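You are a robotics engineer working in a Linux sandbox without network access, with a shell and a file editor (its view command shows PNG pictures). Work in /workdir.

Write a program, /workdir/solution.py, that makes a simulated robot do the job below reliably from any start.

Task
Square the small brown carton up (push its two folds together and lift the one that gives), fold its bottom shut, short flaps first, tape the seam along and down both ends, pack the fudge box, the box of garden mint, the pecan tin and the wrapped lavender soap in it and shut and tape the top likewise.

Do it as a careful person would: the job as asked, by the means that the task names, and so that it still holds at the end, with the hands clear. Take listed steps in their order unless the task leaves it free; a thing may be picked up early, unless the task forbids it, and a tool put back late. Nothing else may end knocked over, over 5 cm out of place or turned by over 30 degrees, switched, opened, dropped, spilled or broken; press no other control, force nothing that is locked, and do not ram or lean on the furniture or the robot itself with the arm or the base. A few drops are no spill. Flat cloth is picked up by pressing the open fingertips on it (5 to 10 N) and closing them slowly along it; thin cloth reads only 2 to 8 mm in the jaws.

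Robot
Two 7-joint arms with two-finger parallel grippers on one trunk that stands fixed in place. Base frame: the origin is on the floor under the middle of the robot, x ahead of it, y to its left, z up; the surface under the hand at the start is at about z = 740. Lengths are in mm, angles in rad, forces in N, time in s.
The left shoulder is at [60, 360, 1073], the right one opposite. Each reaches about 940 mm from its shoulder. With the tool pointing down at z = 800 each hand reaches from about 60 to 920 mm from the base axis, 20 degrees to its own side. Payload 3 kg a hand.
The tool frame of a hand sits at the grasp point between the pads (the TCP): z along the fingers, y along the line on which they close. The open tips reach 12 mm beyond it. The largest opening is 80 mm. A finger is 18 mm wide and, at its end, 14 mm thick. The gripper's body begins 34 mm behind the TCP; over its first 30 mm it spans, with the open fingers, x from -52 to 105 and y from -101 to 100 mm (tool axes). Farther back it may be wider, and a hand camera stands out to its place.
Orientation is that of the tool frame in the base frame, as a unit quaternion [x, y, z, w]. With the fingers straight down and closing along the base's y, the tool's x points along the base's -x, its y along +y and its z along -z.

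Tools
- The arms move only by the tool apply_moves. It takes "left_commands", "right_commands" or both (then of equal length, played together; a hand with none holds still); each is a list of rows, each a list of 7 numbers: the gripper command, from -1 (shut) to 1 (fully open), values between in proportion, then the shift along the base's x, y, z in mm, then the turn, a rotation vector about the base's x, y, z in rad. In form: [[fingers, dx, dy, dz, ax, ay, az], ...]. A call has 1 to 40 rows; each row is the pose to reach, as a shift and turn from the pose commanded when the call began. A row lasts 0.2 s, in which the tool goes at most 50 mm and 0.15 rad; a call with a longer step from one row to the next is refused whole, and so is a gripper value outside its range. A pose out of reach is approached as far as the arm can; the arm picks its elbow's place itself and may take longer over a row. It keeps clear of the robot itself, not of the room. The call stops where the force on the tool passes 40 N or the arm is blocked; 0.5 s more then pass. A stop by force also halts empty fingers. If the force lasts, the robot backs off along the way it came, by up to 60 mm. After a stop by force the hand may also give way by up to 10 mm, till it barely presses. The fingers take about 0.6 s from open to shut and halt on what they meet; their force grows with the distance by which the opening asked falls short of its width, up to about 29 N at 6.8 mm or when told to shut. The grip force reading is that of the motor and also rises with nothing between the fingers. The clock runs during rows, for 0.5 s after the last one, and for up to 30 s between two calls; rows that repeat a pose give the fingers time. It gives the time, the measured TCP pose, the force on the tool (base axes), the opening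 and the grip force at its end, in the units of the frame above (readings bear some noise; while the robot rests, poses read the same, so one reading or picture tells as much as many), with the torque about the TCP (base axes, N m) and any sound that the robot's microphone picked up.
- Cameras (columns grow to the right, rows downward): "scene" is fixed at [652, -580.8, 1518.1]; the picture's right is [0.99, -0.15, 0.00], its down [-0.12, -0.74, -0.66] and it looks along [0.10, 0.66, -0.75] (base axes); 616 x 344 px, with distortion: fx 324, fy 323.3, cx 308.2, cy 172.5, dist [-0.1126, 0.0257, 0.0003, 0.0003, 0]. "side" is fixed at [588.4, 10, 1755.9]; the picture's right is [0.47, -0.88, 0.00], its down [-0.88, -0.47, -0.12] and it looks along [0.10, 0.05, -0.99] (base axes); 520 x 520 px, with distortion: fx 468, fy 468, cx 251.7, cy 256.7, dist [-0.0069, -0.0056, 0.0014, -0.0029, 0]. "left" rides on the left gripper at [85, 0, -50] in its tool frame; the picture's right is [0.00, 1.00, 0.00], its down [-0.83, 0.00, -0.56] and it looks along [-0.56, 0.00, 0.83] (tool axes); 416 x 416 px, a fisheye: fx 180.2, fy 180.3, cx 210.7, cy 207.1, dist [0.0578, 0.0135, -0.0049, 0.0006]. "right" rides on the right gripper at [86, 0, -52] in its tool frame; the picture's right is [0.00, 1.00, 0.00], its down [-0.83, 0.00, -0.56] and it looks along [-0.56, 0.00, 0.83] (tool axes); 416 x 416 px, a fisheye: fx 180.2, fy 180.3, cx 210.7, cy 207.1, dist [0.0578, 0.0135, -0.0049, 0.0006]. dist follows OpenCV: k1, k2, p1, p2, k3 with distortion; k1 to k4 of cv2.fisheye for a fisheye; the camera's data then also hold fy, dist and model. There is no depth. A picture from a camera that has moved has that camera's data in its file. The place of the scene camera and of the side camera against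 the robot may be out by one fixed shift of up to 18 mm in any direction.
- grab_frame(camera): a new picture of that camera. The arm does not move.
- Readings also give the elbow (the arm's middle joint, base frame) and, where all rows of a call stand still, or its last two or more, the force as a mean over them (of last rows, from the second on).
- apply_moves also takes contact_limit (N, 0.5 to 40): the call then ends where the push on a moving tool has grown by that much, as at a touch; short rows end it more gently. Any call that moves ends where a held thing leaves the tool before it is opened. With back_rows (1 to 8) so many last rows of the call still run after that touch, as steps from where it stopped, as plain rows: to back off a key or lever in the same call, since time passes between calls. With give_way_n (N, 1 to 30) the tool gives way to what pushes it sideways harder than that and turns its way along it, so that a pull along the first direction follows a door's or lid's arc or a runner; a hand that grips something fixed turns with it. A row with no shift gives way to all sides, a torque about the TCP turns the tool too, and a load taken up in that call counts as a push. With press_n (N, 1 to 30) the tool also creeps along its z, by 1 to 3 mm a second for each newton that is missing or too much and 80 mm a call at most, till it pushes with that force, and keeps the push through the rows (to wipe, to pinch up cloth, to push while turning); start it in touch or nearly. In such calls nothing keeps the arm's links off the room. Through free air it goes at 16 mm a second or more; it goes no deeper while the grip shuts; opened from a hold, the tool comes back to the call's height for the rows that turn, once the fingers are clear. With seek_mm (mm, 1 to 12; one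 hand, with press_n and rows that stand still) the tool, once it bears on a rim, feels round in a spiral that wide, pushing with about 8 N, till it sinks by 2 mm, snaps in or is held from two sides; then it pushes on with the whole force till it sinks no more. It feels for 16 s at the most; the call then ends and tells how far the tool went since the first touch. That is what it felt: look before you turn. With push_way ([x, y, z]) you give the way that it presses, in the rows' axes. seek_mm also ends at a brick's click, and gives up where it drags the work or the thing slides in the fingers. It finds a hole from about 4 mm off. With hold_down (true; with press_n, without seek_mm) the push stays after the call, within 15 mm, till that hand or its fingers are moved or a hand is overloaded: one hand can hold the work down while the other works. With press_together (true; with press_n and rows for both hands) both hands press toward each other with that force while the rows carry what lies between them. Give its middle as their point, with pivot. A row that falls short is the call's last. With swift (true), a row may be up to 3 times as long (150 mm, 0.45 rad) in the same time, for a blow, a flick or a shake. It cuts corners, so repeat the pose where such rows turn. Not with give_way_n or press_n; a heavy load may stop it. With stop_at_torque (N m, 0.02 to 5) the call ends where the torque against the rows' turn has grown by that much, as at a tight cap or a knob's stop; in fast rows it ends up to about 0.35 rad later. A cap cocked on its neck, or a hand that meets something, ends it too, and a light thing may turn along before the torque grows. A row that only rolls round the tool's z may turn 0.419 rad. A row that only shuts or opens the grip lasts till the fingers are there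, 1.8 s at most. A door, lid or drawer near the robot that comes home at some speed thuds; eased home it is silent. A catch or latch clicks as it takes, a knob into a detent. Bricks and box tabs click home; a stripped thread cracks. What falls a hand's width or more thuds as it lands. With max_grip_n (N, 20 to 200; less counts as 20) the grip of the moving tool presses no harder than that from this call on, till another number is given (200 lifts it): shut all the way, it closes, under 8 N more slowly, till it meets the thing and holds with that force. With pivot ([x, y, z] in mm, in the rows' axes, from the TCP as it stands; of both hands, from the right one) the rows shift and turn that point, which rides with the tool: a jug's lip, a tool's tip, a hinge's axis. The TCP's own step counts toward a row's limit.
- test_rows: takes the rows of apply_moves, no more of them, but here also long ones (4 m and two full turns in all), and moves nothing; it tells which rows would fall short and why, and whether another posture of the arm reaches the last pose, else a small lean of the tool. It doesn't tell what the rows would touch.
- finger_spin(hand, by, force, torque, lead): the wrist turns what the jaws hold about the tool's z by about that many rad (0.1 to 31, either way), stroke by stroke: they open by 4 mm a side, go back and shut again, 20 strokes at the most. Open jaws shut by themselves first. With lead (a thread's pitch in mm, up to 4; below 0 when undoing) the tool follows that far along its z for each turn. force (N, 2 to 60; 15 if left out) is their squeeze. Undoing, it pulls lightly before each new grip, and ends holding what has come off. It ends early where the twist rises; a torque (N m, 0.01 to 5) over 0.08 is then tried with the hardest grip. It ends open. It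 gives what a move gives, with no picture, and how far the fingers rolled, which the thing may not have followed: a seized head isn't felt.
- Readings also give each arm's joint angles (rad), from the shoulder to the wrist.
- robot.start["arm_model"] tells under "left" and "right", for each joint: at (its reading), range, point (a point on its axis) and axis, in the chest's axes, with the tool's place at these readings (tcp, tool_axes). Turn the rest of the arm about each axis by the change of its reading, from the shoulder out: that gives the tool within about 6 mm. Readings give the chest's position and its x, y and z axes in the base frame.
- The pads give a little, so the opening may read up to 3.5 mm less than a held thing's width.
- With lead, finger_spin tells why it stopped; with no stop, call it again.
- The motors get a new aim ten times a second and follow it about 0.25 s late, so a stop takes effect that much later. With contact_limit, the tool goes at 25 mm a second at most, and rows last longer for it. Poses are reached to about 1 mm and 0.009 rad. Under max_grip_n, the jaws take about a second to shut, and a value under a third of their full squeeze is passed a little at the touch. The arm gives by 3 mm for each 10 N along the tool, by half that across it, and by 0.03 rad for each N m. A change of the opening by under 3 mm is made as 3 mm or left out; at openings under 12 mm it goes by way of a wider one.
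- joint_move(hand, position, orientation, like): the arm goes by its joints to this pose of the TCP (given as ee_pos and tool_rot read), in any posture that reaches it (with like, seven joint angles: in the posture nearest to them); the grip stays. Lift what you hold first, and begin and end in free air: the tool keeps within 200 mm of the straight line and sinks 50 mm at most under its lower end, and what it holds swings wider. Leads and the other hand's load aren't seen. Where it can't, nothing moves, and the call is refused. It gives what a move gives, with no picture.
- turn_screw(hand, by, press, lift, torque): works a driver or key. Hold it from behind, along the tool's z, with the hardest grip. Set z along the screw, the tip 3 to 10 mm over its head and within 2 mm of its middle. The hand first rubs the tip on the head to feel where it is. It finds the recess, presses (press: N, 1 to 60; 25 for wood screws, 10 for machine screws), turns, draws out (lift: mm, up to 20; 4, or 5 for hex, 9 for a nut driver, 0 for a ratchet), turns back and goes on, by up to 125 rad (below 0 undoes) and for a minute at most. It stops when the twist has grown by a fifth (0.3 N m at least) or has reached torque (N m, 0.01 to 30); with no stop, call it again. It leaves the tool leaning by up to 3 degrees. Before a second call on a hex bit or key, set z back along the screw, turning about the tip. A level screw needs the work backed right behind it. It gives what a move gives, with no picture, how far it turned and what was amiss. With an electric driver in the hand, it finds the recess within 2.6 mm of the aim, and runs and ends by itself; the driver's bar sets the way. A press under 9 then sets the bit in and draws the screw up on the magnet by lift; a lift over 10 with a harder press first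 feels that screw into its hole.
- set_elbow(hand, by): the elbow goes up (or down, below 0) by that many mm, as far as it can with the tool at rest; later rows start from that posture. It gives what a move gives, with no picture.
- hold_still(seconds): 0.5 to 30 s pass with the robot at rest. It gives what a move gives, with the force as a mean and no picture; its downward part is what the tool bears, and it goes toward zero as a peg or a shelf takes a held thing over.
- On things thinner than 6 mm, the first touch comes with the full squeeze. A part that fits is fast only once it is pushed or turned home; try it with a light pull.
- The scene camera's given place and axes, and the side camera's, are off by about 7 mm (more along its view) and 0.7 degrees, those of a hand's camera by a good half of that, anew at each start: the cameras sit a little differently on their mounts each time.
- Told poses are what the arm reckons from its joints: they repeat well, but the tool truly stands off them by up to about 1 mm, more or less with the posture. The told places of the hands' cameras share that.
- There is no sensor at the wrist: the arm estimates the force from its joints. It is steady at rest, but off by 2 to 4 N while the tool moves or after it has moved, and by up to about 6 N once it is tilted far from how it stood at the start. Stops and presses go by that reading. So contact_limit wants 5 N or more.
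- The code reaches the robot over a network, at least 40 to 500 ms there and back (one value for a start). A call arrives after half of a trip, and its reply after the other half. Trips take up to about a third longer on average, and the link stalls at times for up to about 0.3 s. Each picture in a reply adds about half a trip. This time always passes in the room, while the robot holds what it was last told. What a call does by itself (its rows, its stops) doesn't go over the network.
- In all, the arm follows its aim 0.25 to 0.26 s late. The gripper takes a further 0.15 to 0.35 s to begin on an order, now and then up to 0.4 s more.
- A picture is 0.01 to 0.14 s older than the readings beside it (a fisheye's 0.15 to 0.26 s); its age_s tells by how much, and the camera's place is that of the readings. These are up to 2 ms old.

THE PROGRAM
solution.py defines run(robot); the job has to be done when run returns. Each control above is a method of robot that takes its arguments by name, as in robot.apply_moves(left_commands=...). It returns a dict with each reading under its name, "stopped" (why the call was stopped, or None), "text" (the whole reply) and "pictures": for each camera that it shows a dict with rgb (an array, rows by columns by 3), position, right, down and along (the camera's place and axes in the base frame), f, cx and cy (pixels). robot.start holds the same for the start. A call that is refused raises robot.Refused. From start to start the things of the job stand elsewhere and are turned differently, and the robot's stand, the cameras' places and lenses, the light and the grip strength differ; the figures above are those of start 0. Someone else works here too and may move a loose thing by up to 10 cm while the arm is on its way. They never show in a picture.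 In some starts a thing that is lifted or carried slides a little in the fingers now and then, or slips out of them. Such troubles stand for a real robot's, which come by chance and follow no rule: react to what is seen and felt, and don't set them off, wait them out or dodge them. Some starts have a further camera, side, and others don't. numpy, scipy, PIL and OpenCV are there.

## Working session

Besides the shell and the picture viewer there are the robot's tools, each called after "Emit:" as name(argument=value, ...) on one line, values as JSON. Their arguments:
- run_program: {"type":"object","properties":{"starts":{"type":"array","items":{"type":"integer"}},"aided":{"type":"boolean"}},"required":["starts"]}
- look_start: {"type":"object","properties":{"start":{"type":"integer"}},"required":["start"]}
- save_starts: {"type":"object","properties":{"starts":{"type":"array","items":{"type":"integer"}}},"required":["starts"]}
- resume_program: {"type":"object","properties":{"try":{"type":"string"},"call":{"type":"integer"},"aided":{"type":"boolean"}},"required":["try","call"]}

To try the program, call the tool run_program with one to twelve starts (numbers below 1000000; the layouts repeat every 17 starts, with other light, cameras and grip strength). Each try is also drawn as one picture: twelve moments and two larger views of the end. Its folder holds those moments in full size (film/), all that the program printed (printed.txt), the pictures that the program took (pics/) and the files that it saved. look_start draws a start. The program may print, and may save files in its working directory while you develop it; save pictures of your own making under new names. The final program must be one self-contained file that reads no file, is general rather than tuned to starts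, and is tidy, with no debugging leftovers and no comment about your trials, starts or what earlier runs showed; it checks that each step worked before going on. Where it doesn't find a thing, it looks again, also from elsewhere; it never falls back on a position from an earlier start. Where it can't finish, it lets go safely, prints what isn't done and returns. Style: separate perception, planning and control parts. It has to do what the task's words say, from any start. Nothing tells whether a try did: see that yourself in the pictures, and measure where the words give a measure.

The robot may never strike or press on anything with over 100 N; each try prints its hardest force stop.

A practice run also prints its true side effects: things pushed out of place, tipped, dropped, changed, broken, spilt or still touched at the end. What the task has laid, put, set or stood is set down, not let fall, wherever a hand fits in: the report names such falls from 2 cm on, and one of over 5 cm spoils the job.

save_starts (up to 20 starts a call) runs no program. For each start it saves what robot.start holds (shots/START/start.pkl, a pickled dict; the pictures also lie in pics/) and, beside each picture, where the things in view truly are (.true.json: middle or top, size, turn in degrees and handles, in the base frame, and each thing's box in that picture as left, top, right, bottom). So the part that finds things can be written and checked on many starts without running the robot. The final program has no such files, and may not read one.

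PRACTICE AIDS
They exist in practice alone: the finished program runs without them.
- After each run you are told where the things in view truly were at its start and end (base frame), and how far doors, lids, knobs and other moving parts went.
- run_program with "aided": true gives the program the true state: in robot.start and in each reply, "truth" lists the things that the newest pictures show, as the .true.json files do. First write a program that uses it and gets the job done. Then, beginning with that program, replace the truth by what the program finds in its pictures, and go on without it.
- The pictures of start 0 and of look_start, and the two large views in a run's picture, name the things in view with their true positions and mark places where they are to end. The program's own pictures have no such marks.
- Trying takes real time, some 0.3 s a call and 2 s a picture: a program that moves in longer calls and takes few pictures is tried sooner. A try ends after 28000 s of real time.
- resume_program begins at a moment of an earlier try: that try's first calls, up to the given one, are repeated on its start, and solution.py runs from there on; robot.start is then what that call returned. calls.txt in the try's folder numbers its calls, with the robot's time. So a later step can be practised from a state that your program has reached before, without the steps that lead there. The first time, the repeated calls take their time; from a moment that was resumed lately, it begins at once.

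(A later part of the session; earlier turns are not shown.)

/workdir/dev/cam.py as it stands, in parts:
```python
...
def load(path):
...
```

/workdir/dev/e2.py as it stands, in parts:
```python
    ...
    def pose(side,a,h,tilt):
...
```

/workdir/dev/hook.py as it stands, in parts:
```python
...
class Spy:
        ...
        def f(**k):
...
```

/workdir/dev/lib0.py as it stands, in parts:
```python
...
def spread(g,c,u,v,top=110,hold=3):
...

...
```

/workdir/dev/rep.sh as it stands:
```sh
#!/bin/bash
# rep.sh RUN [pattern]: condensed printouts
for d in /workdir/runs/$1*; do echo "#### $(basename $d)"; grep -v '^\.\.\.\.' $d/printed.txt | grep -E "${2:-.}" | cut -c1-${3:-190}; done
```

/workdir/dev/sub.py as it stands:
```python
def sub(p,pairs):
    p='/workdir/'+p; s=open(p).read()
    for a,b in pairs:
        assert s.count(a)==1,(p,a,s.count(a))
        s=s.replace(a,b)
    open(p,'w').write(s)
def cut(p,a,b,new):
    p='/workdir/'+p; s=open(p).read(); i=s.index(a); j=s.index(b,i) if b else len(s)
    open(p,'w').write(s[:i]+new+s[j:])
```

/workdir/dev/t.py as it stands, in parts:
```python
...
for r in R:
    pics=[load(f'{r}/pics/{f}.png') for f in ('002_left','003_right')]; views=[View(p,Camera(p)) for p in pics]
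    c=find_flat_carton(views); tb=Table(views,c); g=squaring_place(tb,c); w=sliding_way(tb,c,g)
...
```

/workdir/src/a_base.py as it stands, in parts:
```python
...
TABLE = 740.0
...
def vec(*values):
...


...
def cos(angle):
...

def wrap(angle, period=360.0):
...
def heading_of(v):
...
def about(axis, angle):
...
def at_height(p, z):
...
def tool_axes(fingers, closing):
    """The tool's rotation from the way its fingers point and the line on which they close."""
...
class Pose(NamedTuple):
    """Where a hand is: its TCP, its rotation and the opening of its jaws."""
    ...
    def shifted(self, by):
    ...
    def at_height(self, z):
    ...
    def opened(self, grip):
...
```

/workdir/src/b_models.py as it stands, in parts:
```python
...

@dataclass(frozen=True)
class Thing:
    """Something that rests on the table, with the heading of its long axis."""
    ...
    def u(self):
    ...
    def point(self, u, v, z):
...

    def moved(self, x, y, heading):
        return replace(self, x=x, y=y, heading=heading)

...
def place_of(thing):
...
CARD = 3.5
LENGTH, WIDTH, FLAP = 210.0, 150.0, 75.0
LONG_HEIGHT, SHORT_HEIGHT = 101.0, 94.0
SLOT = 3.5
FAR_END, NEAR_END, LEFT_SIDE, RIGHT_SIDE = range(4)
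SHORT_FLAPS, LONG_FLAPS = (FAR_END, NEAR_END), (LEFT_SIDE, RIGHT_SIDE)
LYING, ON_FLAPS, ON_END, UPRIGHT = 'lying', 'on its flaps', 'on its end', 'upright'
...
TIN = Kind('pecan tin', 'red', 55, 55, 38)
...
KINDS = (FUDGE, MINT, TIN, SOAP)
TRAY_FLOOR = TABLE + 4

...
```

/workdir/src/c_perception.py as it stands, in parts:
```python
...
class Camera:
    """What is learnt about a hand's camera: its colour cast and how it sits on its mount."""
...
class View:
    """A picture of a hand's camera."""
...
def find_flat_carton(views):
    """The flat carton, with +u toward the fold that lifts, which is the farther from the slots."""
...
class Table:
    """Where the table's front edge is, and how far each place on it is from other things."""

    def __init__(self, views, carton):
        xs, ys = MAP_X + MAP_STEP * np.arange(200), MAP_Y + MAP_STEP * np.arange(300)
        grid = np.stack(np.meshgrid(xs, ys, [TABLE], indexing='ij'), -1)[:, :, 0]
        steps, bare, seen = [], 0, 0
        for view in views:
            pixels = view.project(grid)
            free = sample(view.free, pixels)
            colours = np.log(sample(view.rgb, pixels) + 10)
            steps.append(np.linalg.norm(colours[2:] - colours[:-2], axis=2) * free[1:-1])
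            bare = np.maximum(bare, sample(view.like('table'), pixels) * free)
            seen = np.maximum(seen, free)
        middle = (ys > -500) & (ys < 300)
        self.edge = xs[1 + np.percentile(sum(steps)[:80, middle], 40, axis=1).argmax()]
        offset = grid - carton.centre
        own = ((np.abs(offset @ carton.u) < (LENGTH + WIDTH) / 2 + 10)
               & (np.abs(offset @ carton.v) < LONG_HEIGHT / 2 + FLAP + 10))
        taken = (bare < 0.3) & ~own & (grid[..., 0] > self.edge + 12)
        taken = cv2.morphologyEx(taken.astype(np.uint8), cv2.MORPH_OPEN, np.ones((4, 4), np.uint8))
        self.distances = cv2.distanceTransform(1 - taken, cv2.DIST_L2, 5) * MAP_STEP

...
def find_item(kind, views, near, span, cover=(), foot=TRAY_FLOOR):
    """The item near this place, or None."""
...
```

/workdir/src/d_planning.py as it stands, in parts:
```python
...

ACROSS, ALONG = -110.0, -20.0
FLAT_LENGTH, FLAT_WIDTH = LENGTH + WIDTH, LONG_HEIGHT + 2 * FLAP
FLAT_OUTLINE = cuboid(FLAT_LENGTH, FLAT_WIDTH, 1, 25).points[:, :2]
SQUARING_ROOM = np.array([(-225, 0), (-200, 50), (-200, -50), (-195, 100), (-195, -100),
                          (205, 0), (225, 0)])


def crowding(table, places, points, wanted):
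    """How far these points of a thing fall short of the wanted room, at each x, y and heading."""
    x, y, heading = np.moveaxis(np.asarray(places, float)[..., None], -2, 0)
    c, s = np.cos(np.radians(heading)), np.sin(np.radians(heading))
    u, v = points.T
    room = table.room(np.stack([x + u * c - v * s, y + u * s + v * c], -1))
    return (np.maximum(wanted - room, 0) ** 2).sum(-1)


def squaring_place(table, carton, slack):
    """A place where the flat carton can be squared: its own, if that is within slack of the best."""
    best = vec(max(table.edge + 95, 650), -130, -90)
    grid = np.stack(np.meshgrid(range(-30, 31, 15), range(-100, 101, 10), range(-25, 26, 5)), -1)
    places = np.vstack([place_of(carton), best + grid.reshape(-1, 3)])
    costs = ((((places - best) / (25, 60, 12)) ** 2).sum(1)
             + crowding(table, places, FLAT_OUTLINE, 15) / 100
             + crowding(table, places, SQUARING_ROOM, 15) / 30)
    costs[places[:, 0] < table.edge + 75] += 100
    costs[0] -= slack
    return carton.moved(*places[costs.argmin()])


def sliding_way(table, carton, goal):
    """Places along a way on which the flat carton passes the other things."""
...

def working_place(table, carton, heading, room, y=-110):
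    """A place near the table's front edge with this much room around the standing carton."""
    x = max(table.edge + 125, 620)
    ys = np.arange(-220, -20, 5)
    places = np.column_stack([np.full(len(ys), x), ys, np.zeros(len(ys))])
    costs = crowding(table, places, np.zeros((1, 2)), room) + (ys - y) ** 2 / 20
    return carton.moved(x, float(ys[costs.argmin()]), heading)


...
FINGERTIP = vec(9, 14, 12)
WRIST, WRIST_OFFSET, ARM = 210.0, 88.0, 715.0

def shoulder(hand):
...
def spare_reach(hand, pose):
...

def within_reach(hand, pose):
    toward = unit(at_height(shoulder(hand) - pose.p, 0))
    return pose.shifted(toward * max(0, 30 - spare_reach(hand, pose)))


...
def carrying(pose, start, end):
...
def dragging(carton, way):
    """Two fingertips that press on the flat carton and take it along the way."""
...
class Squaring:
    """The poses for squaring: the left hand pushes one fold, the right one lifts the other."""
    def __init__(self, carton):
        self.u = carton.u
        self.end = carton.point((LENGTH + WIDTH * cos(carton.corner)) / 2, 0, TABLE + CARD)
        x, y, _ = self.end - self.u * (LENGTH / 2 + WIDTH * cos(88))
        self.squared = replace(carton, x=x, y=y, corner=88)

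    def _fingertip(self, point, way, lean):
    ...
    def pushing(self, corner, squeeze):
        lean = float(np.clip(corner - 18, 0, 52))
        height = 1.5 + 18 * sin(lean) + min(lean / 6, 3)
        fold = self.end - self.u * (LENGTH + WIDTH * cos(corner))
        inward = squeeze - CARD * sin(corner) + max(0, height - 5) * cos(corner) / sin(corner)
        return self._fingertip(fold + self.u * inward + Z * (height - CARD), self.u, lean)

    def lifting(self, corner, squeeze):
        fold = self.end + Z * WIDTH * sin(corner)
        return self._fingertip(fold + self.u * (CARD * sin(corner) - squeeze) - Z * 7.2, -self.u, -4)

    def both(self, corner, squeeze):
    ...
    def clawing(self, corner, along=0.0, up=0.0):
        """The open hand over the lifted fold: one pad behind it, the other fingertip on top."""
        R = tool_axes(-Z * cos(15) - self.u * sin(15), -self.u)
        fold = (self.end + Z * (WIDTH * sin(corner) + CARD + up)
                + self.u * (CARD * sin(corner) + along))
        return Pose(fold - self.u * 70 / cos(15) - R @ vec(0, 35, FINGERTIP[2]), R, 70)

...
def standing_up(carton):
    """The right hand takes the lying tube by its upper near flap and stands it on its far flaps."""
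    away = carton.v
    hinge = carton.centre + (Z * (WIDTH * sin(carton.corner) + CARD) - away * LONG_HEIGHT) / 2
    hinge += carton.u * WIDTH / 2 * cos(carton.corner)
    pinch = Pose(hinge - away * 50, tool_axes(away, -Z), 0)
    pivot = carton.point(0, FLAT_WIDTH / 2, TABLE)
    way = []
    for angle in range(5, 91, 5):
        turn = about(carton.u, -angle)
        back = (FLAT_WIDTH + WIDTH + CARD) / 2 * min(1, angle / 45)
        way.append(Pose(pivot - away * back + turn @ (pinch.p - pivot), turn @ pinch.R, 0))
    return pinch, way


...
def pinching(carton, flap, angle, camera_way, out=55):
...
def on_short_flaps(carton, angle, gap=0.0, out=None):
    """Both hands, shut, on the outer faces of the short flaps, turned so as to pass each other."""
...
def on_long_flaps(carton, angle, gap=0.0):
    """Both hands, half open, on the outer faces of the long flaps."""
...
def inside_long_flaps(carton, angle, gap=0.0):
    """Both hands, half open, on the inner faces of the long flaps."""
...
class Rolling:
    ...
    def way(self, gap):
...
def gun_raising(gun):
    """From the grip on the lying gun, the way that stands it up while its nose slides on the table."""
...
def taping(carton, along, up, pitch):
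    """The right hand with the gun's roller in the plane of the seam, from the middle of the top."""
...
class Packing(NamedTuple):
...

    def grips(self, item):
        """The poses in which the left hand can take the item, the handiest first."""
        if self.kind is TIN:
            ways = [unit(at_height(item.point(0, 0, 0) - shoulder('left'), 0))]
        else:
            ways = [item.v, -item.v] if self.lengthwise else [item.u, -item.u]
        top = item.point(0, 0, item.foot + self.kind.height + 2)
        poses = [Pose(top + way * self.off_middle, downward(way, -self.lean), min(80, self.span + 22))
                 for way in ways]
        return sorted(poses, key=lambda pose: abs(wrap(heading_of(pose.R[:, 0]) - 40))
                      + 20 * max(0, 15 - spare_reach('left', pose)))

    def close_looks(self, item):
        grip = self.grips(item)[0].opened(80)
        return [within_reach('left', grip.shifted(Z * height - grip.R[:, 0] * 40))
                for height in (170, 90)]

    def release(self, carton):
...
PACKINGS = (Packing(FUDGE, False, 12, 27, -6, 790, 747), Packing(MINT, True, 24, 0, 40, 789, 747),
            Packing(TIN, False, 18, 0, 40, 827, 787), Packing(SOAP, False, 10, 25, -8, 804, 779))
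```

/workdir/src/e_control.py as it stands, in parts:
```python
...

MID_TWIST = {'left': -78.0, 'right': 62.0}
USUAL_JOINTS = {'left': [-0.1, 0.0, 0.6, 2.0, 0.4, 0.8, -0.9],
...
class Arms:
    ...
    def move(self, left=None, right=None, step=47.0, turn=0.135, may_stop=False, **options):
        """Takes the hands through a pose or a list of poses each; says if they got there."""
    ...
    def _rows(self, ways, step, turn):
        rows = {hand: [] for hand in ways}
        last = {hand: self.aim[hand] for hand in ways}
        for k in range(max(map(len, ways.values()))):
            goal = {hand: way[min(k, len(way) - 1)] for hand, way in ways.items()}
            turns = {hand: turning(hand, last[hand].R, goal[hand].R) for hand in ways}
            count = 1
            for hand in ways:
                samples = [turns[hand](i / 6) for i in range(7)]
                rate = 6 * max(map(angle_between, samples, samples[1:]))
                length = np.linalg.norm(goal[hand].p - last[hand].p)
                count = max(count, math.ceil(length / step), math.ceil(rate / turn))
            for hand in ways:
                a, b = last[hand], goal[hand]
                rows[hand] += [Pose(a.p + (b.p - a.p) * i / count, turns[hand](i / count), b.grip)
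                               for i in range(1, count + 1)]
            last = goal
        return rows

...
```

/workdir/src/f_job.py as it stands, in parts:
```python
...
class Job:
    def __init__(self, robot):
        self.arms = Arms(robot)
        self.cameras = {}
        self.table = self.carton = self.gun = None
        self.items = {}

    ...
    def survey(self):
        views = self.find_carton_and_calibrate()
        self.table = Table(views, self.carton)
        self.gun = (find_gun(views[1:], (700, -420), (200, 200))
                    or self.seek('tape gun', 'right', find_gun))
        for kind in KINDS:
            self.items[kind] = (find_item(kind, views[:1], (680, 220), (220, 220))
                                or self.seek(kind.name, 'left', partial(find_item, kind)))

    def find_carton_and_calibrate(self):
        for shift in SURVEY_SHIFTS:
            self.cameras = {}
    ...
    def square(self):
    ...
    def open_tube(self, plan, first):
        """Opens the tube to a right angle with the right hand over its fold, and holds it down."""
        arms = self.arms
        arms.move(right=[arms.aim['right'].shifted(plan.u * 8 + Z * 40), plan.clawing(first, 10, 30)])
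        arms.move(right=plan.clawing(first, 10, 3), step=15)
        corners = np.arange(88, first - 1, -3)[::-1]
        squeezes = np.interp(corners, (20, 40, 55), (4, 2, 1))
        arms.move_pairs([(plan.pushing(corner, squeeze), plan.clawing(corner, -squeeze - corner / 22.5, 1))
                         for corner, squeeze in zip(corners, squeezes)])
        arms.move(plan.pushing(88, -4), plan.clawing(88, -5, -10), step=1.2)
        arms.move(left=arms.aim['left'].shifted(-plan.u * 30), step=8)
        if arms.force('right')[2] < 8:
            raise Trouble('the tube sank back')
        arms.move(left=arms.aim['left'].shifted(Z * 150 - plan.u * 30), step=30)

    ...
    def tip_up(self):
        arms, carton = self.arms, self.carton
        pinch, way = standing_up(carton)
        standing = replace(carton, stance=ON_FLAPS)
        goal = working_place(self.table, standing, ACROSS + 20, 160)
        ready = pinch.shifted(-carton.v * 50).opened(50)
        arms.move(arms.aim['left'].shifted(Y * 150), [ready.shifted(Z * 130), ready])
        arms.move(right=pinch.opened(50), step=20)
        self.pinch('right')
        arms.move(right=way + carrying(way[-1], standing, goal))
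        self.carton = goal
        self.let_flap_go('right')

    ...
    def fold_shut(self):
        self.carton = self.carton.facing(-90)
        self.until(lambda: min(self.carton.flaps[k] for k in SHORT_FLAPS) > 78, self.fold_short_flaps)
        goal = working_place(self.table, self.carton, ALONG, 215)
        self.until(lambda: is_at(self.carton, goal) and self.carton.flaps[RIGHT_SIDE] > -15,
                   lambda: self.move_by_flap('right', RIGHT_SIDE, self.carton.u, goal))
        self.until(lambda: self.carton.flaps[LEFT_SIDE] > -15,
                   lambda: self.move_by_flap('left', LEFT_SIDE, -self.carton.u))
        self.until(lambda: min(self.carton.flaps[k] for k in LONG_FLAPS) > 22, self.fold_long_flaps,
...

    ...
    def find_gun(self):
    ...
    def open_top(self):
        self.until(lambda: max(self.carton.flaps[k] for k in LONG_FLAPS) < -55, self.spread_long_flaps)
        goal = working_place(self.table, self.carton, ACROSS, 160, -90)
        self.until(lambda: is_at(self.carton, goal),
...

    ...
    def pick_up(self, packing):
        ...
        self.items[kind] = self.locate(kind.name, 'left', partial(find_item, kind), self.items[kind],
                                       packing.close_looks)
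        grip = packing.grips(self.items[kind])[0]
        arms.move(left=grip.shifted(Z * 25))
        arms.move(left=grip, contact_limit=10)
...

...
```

```bash
cd /workdir/dev; python - <<'E'
from sub import *
sub('src/b_models.py',[
('''@dataclass(frozen=True)
class Gun(Thing):''','''def tray_under(items):
    """The tray, which looks like the table, from the things that stand in rows on it."""
    x, y, _ = np.mean([place_of(item) for item in items], 0)
    return Thing(x, y, next(item.heading for item in items if item.kind is not TIN))


@dataclass(frozen=True)
class Gun(Thing):'''),
('TRAY_FLOOR = TABLE + 4','TRAY_SIDE, TRAY_FLOOR = 212.0, TABLE + 4'),
('''    def moved(self, x, y, heading):''','''    def beyond(self, points, length, width):
        """How far the points lie outside a rectangle about the thing, seen from above."""
        offsets = points - self.point(0, 0, 0)
        return np.maximum(np.abs(offsets @ self.u) - length / 2, np.abs(offsets @ self.v) - width / 2)

    def moved(self, x, y, heading):'''),
('''SLOT = 3.5
''','''FLAT_LENGTH, FLAT_WIDTH = LENGTH + WIDTH, LONG_HEIGHT + 2 * FLAP
SLOT = 3.5
'''),
])
sub('src/c_perception.py',[
('def __init__(self, views, carton):','def __init__(self, views, carton, tray):'),
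('steps, bare, seen = [], 0, 0','steps, bare = [], 0'),
('''            seen = np.maximum(seen, free)
''',''),
('''        offset = grid - carton.centre
        own = ((np.abs(offset @ carton.u) < (LENGTH + WIDTH) / 2 + 10)
               & (np.abs(offset @ carton.v) < LONG_HEIGHT / 2 + FLAP + 10))
        taken = (bare < 0.3) & ~own & (grid[..., 0] > self.edge + 12)
''','''        taken = ((bare < 0.3) & (carton.beyond(grid, FLAT_LENGTH, FLAT_WIDTH) > 10)
                 & (grid[..., 0] > self.edge + 12)) | (tray.beyond(grid, TRAY_SIDE, TRAY_SIDE) < 0)
'''),
])
sub('src/d_planning.py',[
('''FLAT_LENGTH, FLAT_WIDTH = LENGTH + WIDTH, LONG_HEIGHT + 2 * FLAP
''',''),
('ACROSS, ALONG = -110.0, -20.0','ACROSS, ALONG = -90.0, -20.0'),
('''SQUARING_ROOM = np.array([(-225, 0), (-200, 50), (-200, -50), (-195, 100), (-195, -100),
                          (205, 0), (225, 0)])''','''SQUARING_ROOM = np.array([(-212, -40), (-212, -10), (-212, 10), (-212, 40), (205, 0), (220, 0)])'''),
("-130, -90)\n","-130, ACROSS - 4)\n"),
("range(-25, 26, 5)), -1)","range(-20, 21, 4)), -1)"),
("(25, 60, 12)","(25, 60, 9)"),
('''def working_place(table, carton, heading, room, y=-110):''','''def working_place(table, carton, heading, room):'''),
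('''(ys - y) ** 2 / 20
    return carton.moved(x, float(ys[costs.argmin()]), heading)
''','''(ys + 110) ** 2 / 20
    return carton.moved(x, float(ys[costs.argmin()]), heading)


def packing_place(table, carton, items):
    """A place that the left hand reaches and that leaves it room to take the things."""
    def cost(place):
        goal = carton.moved(*place)
        total = ((place - best) ** 2 / (20, 20, 10)).sum()
        for packing in PACKINGS:
            total += shortfall(clearance(goal, packing.grip(items[packing.kind], goal)), 30)
            total += shortfall(spare_reach('left', packing.release(goal).at_height(900)), 35)
        return total
    best = vec(max(table.edge + 115, 620), -100, ACROSS - 15)
    places = best + np.stack(np.meshgrid((0, -20, -40), range(-100, 21, 10), (0, 8, 16, 24)),
                             -1).reshape(-1, 3)
    return carton.moved(*min(places, key=cost))
'''),
('''def crowding(table''','''def shortfall(value, wanted):
    return np.maximum(wanted - value, 0) ** 2


def crowding(table'''),
('(np.maximum(wanted - room, 0) ** 2).sum(-1)','shortfall(room, wanted).sum(-1)'),
('''WRIST, WRIST_OFFSET''','''HAND_BODY = np.array([(x, y, z) for z in (-34, -115) for x, y in (
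    *((x, y) for x in (-20, 20) for y in (-101, -60, 60, 101)),
    *((x, y) for x in (-52, 65, 110) for y in (-30, 30)))])
WRIST, WRIST_OFFSET'''),
('''def within_reach(hand, pose):''','''def clearance(carton, pose):
    """How far the hand's body stays from the open carton with its long flaps spread."""
    return carton.beyond(pose.p + HAND_BODY @ pose.R.T, LENGTH + 2 * CARD, WIDTH + 2 * FLAP).min()


def within_reach(hand, pose):'''),
('''    def grips(self, item):
        """The poses in which the left hand can take the item, the handiest first."""
''','''    def grip(self, item, carton):
        """The handiest pose in which the left hand can take the item beside the carton."""
'''),
('''        return sorted(poses, key=lambda pose: abs(wrap(heading_of(pose.R[:, 0]) - 40))
                      + 20 * max(0, 15 - spare_reach('left', pose)))

    def close_looks(self, item):
        grip = self.grips(item)[0].opened(80)
        return [within_reach('left', grip.shifted(Z * height - grip.R[:, 0] * 40))
                for height in (170, 90)]
''','''        return min(poses, key=lambda pose: abs(wrap(heading_of(pose.R[:, 0]) - 40))
                   + shortfall(spare_reach('left', pose), 20) + shortfall(clearance(carton, pose), 20))

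    def close_looks(self, carton, item):
        grip = self.grip(item, carton).opened(80)
        return [within_reach('left', grip.shifted(Z * height - grip.R[:, 0] * 40))
                for height in (190, 135)]
'''),
('''        self.end = carton.point((LENGTH + WIDTH * cos(carton.corner)) / 2, 0, TABLE + CARD)
        x, y, _ = self.end - self.u * (LENGTH / 2 + WIDTH * cos(88))
        self.squared = replace(carton, x=x, y=y, corner=88)
''','''        self.start = carton.point((LENGTH + WIDTH * cos(carton.corner)) / 2, 0, TABLE + CARD)
        x, y, _ = self.end(88) - self.u * (LENGTH / 2 + WIDTH * cos(88))
        self.squared = replace(carton, x=x, y=y, corner=88)

    def end(self, corner):
        """The point under the lifted fold, which moves toward the left hand as the tube gets square."""
        return self.start - self.u * np.interp(corner, (55, 88), (0, 60))
'''),
('fold = self.end - self.u','fold = self.end(corner) - self.u'),
('fold = self.end + Z','fold = self.end(corner) + Z'),
('fold = (self.end + Z','fold = (self.end(corner) + Z'),
('pinch = Pose(hinge - away * 50, tool_axes(away, -Z), 0)','pinch = Pose(hinge - away * 53, about(Z, -8) @ tool_axes(away, -Z), 0)'),
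])
sub('src/e_control.py',[
('''                length = np.linalg.norm(goal[hand].p - last[hand].p)
                count = max(count, math.ceil(length / step), math.ceil(rate / turn))
''','''                shift = goal[hand].p - last[hand].p
                sinking = -shift[2] / SINKING_STEP * (goal[hand].p[2] < ABOVE_THINGS)
                count = max(count, math.ceil(max(np.linalg.norm(shift) / step, rate / turn, sinking)))
'''),
('''MID_TWIST =''','''ABOVE_THINGS, SINKING_STEP = 1000.0, 17.0
MID_TWIST ='''),
])
sub('src/f_job.py',[
('''        self.table = Table(views, self.carton)
        self.gun =''','''        self.gun ='''),
('''partial(find_item, kind)))

    def find_carton_and''','''partial(find_item, kind)))
        self.table = Table(views, self.carton, tray_under(self.items.values()))

    def find_carton_and'''),
('ACROSS + 20, 160)','ACROSS, 150)'),
('ALONG, 215)','ALONG, 205)'),
('working_place(self.table, self.carton, ACROSS, 160, -90)','packing_place(self.table, self.carton, self.items)'),
('''packing.close_looks)
        grip = packing.grips(self.items[kind])[0]
''','''partial(packing.close_looks, self.carton))
        grip = packing.grip(self.items[kind], self.carton)
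'''),
('''        arms.move(plan.pushing(88, -4), plan.clawing(88, -5, -10), step=1.2)
        arms.move(left=arms.aim['left'].shifted(-plan.u * 30), step=8)
''','''        for _ in range(2):
            arms.move(plan.pushing(88, -20), plan.clawing(88, -5, -10), step=1.2, may_stop=True)
        arms.move(left=plan.pushing(88, -30))
'''),
("arms.aim['left'].shifted(Z * 150 - plan.u * 30), step=30)","plan.pushing(88, -50).shifted(Z * 160), step=30)"),
])
E
cat > reach.py <<'E'
from pv import *
import pickle
R={s:f'runs/078_start{s}' for s in (0,3,4,6,7,9,10,11,12,13,14,15)}; R.update({1:'runs/073_start1',5:'runs/073_start5',16:'runs/073_start16',2:'runs/072_start2',8:'runs/064_start8'})
def m(h,ps): return min(spare_reach(h,p) for p in ps)
def m2(prs): return '%d/%d'%(m('left',[p[0] for p in prs]),m('right',[p[1] for p in prs]))
P=lambda t:'(%d,%d,%d)'%tuple(place_of(t))
ims=[]
for s,r in sorted(R.items()):
    if len(sys.argv)>1 and str(s) not in sys.argv[1:]: continue
    pics=[load(f'{r}/pics/{f}.png') for f in ('002_left','003_right')]; views=[View(p,Camera(p)) for p in pics]
    c=find_flat_carton(views)
    if c is None: print(s,'no carton'); continue
    items={k:find_item(k,views[:1],(680,220),(220,220)) for k in KINDS}
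    if None in items.values(): print(s,'no item'); continue
    tray=tray_under(items.values()); tb=Table(views,c,tray); g=squaring_place(tb,c,1); w=sliding_way(tb,c,g); gun=find_gun(views[1:],(700,-420),(200,200))
    room=lambda t,pts:tb.room(np.array([t.point(a,b,0) for a,b in pts])).min()
    o='%d e%d %s room %d,%d,%d drag %s'%(s,tb.edge,P(g),room(g,SQUARING_ROOM[:4]),room(g,SQUARING_ROOM[4:]),room(g,FLAT_OUTLINE),m2(dragging(c,w[np.abs(w[:,2]-w[0,2])<=60]))); q=Squaring(g)
    o+=' sq '+m2([q.both(a,5) for a in range(2,81,6)]+[(q.pushing(88,0),q.clawing(25))])
    t=replace(q.squared,corner=85); p,way=standing_up(t); st=replace(t,stance=ON_FLAPS,corner=90); a=working_place(tb,st,-90,150)
    wr=p.p-p.R[:,2]*260-shoulder('right'); o+=' yaw %d'%(heading_of(wr)-heading_of(p.R[:,2]))
    o+=' tip %d'%m('right',way+carrying(way[-1],st,a))+' short '+m2([on_short_flaps(a,x,15*(x==0)) for x in range(0,158,10)])
    b=working_place(tb,st,ALONG,205); u=replace(b,stance=UPRIGHT)
    o+=' '+P(b)+' long '+m2([on_long_flaps(k,x,20*(x==0)) for x in range(0,91,10) for k in (b,u)])+' hold %d'%m('left',[f(k) for f in (holding_shut,steadying) for k in (b,u)])
    gw=gun_raising(gun); o+=' gun %d,%d'%(m('right',gw[:4]),m('right',gw[4:]))+' tape %d'%m('right',[taping(k,*x) for k in (b,u) for x in ((135,40,108),(128,-58,108),(98,6,55))])
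    o+=' spr '+m2([inside_long_flaps(u,x) for x in range(0,-126,-25)]); t0=time.time(); k=packing_place(tb,u,items); t0=time.time()-t0
    pp=pinching(u,FAR_END,0,-u.v); o+='\n     %s %.1fs carry %d'%(P(k),t0,m('right',[pp]+carrying(pp,u,k)))+' raise %d'%m('left',[pinching(u,LEFT_SIDE,x,-u.u).shifted(-u.u*55) for x in (-55,0,28)])
    o+=' put %s'%[int(m('left',[p.release(k),p.release(k).at_height(985)])) for p in PACKINGS]
    o+=' get %s'%[int(m('left',[p.grip(items[p.kind],k)])) for p in PACKINGS]+' clear %s'%[int(clearance(k,p.grip(items[p.kind],k))) for p in PACKINGS]+' short '+m2([on_short_flaps(k,x) for x in range(0,158,10)])
    print(o)
E
cd ..; python dev/reach.py
```

```text
0 e556 (651,-130,-94) room 75,84,79 drag 30/109 sq 114/208 yaw 61 tip 43 short 92/150 (681,-110,-20) long 47/202 hold 54 gun 108,93 tape 38 spr 45/192
     (671,-100,-105) 0.1s carry 50 raise 58 put [74, 61, 51, 69] get [129, 71, 262, 185] clear [201, 112, 172, 136] short 83/189
1 e548 (650,-200,-94) room 14,159,46 drag 10/174 sq 81/212 yaw 53 tip 56 short 91/159 (673,-175,-20) long 21/222 hold 31 gun 52,25 tape 44 spr 17/213
     (643,-140,-105) 0.1s carry 73 raise 18 put [69, 57, 48, 65] get [102, 82, 125, -7] clear [162, 131, 24, 50] short 86/225
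2 e456 (650,-160,-94) room 15,60,47 drag 75/192 sq 101/212 yaw 58 tip 93 short 144/209 (620,-130,-20) long 90/266 hold 99 gun 164,135 tape 98 spr 86/256
     (620,-110,-105) 0.1s carry 114 raise 87 put [106, 94, 84, 101] get [179, 345, 232, 278] clear [73, 33, 118, 130] short 122/240
3 e508 (650,-100,-94) room 30,54,16 drag 84/129 sq 128/205 yaw 64 tip 73 short 133/196 (633,-110,-20) long 89/249 hold 97 gun 151,138 tape 85 spr 86/238
     (623,-100,-105) 0.1s carry 95 raise 93 put [110, 98, 88, 106] get [235, 215, 260, 119] clear [209, 193, 86, 131] short 124/235
4 e456 (650,-160,-94) room 21,88,53 drag 51/178 sq 101/212 yaw 58 tip 93 short 144/209 (620,-130,-20) long 90/266 hold 99 gun 167,135 tape 98 spr 86/256
     (620,-110,-105) 0.1s carry 114 raise 87 put [106, 94, 84, 101] get [209, 187, 225, 86] clear [168, 146, 32, 76] short 122/240
5 e452 (650,-60,-90) room 20,37,12 drag 101/148 sq 155/186 yaw 62 tip 56 short 144/209 (620,-80,-20) long 115/252 hold 122 gun 175,167 tape 97 spr 113/241
     (620,-100,-105) 0.1s carry 98 raise 123 put [113, 100, 91, 108] get [155, 235, 269, 280] clear [202, 116, 245, 219] short 127/238
6 e460 (650,-130,-94) room 55,51,70 drag 107/179 sq 115/209 yaw 61 tip 83 short 144/209 (620,-110,-20) long 100/261 hold 109 gun 178,149 tape 98 spr 97/250
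     (620,-100,-105) 0.1s carry 108 raise 102 put [113, 100, 91, 108] get [311, 279, 353, 212] clear [208, 164, 65, 72] short 127/238
7 e456 (650,-160,-94) room 17,62,49 drag 55/194 sq 101/212 yaw 58 tip 93 short 144/209 (620,-130,-20) long 90/266 hold 99 gun 192,159 tape 98 spr 86/256
     (620,-110,-105) 0.1s carry 114 raise 87 put [106, 94, 84, 101] get [225, 211, 225, 100] clear [137, 148, 27, 96] short 122/240
8 e452 (650,-170,-94) room 21,64,53 drag 71/202 sq 96/212 yaw 57 tip 96 short 144/209 (620,-135,-20) long 87/267 hold 97 gun 182,154 tape 98 spr 83/257
     (620,-100,-105) 0.1s carry 115 raise 84 put [113, 100, 91, 108] get [175, 324, 186, 228] clear [67, 65, 118, 147] short 127/238
9 e504 (650,-130,-94) room 45,109,77 drag 75/181 sq 115/209 yaw 61 tip 83 short 136/200 (629,-110,-20) long 93/252 hold 101 gun 97,64 tape 89 spr 89/242
     (620,-100,-105) 0.1s carry 99 raise 95 put [113, 100, 91, 108] get [147, 157, 276, 248] clear [172, 83, 184, 154] short 127/238
10 e452 (650,-150,-94) room 17,86,32 drag 90/190 sq 106/211 yaw 59 tip 90 short 144/209 (620,-130,-20) long 90/266 hold 99 gun 159,133 tape 98 spr 86/256
     (620,-110,-105) 0.1s carry 114 raise 87 put [106, 94, 84, 101] get [133, 153, 255, 280] clear [104, 36, 151, 110] short 122/240
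11 e508 (650,-170,-94) room 15,146,40 drag 24/129 sq 96/212 yaw 57 tip 87 short 133/196 (633,-145,-20) long 71/256 hold 80 gun 53,26 tape 85 spr 67/247
     (623,-120,-97) 0.1s carry 105 raise 67 put [94, 84, 74, 89] get [85, 242, 142, 200] clear [75, 30, 126, 128] short 127/226
12 e596 (676,-190,-90) room 15,96,18 drag 29/124 sq 75/175 yaw 44 tip 15 short 45/113 (721,-185,-20) long -23/176 hold -15 gun 34,33 tape -3 spr -27/167
     (671,-150,-105) 0.1s carry 28 raise -22 put [42, 30, 20, 37] get [116, 89, 188, 47] clear [199, 127, 52, 26] short 57/199
13 e504 (650,-180,-94) room 19,138,51 drag 27/206 sq 91/212 yaw 56 tip 91 short 136/200 (629,-145,-20) long 74/260 hold 84 gun 90,59 tape 89 spr 70/251
     (620,-130,-97) 0.1s carry 109 raise 70 put [89, 79, 70, 85] get [242, 229, 192, 143] clear [34, 144, 32, 176] short 124/231
14 e460 (641,-145,-99) room 14,118,24 drag 96/202 sq 100/233 yaw 69 tip 98 short 144/209 (620,-120,-20) long 95/264 hold 104 gun 167,138 tape 98 spr 92/253
     (620,-110,-89) 0.1s carry 111 raise 95 put [98, 90, 81, 94] get [268, 267, 221, 202] clear [27, 136, 41, 181] short 147/211
15 e452 (650,-130,-94) room 37,66,40 drag 71/197 sq 115/209 yaw 61 tip 83 short 144/209 (620,-110,-20) long 100/261 hold 109 gun 168,153 tape 98 spr 97/250
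     (620,-100,-105) 0.1s carry 108 raise 102 put [113, 100, 91, 108] get [222, 223, 192, 178] clear [68, 121, 114, 226] short 127/238
16 e460 (650,-160,-94) room 15,57,47 drag 26/93 sq 101/212 yaw 58 tip 93 short 144/209 (620,-135,-20) long 87/267 hold 97 gun 193,170 tape 98 spr 83/257
     (620,-100,-105) 0.1s carry 115 raise 84 put [113, 100, 91, 108] get [176, 316, 175, 212] clear [57, 82, 111, 152] short 127/238
```

```bash
cd /workdir; dev/rep.sh 078_start3 '^  look' 130 | sed -n '4,30p'; dev/rep.sh 078_start6 '^  look' 130 | sed -n '5,8p'; dev/rep.sh 078 'Starting|^  (udge|den|ecan|der).* a0\.[0-6]' 100 | grep -v '#12 ' | grep -v Starting | grep -v '####' | awk '{print $1,$2,$5}' | sort | tr '\n' ';'
```

```text
  look #47 t108 laps(631,-117,-90) c86 F[-1, 3, 2, 1] a0.75 | true laps(630,-118,-90) c85 F[0, 0, 0, 0] 1.4s
  look #55 t139 laps(628,-117,-92) c87 F[99, 99, -1, -1] a0.65 | true laps(629,-118,-92) c87 F[101, 101, -1, -1] 7.7s
  look #65 t162 laps(629,-111,-20) c87 F[93, 29, -1, 0] a0.76 | true laps(629,-110,-20) c87 F[93, 93, -1, 0] 1.2s
  look #72 t183 laps(629,-109,-20) c88 F[93, 30, 52, 48] a0.68 | true laps(628,-111,-20) c87 F[90, 90, 50, 50] 0.8s
  look #116 t286 laps(633,-106,-20) c87 F[93, 30, 90, 89] a0.63 | true laps(631,-107,-19) c88 F[90, 90, 90, 90] 1.0s
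  look #132 t330 ight(634,-104,-21) c93 F[0, 1, 3, -2] a0.74 | true ight(633,-105,-21) c92 F[0, 0, 1, 0] 1.1s
  look #140 t352 ight(632,-103,-20) c92 F[-1, 1, -69, -69] a0.67 | true ight(633,-105,-20) c92 F[0, 0, -71, -70] 1.2s
  look #151 t375 ight(631,-90,-112) c92 F[-1, 0, -68, -69] a0.72 | true ight(631,-91,-113) c92 F[0, 0, -70, -70] 1.0s
  look #170 t411 ight(631,-90,-112) c92 F[-2, 0, -68, -69] a0.73 | true ight(631,-90,-113) c92 F[0, -1, -70, -70] 1.1s
  look #192 t448 ight(631,-89,-112) c91 F[-1, 1, -69, -70] a0.74 | true ight(631,-90,-113) c92 F[0, -1, -70, -70] 1.5s
  look #214 t484 ight(631,-89,-112) c92 F[-1, 1, -69, -70] a0.73 | true ight(631,-90,-113) c92 F[0, -1, -70, -70] 1.1s
  look #236 t522 ight(631,-89,-112) c92 F[-2, 1, -69, -70] a0.72 | true ight(631,-90,-113) c92 F[0, -1, -70, -70] 1.1s
  look #246 t555 ight(630,-90,-112) c91 F[88, 89, -68, -69] a0.74 | true ight(630,-90,-113) c92 F[90, 91, -70, -70] 1.4s
  look #257 t585 ight(629,-110,-21) c92 F[90, 89, -68, -1] a0.73 | true ight(629,-110,-21) c92 F[90, 90, -70, 0] 1.2s
  look #269 t613 ight(630,-108,-21) c93 F[90, 36, 1, -5] a0.79 | true ight(630,-109,-21) c92 F[90, 90, 0, -4] 1.1s
  look #276 t634 ight(630,-107,-21) c93 F[90, 36, 37, 35] a0.68 | true ight(630,-109,-21) c92 F[90, 90, 35, 36] 0.9s
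  look #320 t739 ight(631,-107,-21) c93 F[90, 36, 90, 90] a0.66 | true ight(630,-108,-21) c92 F[90, 90, 90, 90] 0.8s
  look #54 t132 laps(621,-112,-90) c87 F[100, 100, -1, -1] a0.65 | true laps(621,-113,-90) c87 F[102, 101, -1, -1] 4.8s
  look #64 t154 laps(622,-109,-20) c87 F[94, 5, 0, -1] a0.76 | true laps(620,-111,-20) c87 F[96, 96, -1, 0] 3.8s
  look #71 t175 laps(621,-107,-20) c88 F[94, 5, 48, 48] a0.67 | true laps(621,-110,-20) c87 F[90, 90, 50, 50] 1.3s
  look #115 t277 laps(623,-105,-19) c88 F[94, 5, 90, 90] a0.64 | true laps(622,-107,-20) c87 F[90, 90, 90, 90] 1.0s
den mint a0.61;den mint a0.61;den mint a0.64;den mint a0.65;den mint a0.66;den mint a0.67;der soap a0.65;ecan tin a0.47;ecan tin a0.53;ecan tin a0.56;ecan tin a0.56;ecan tin a0.56;ecan tin a0.58;ecan tin a0.61;ecan tin a0.64;udge box a0.51;udge box a0.51;udge box a0.51;udge box a0.52;udge box a0.56;udge box a0.64;udge box a0.68;
```

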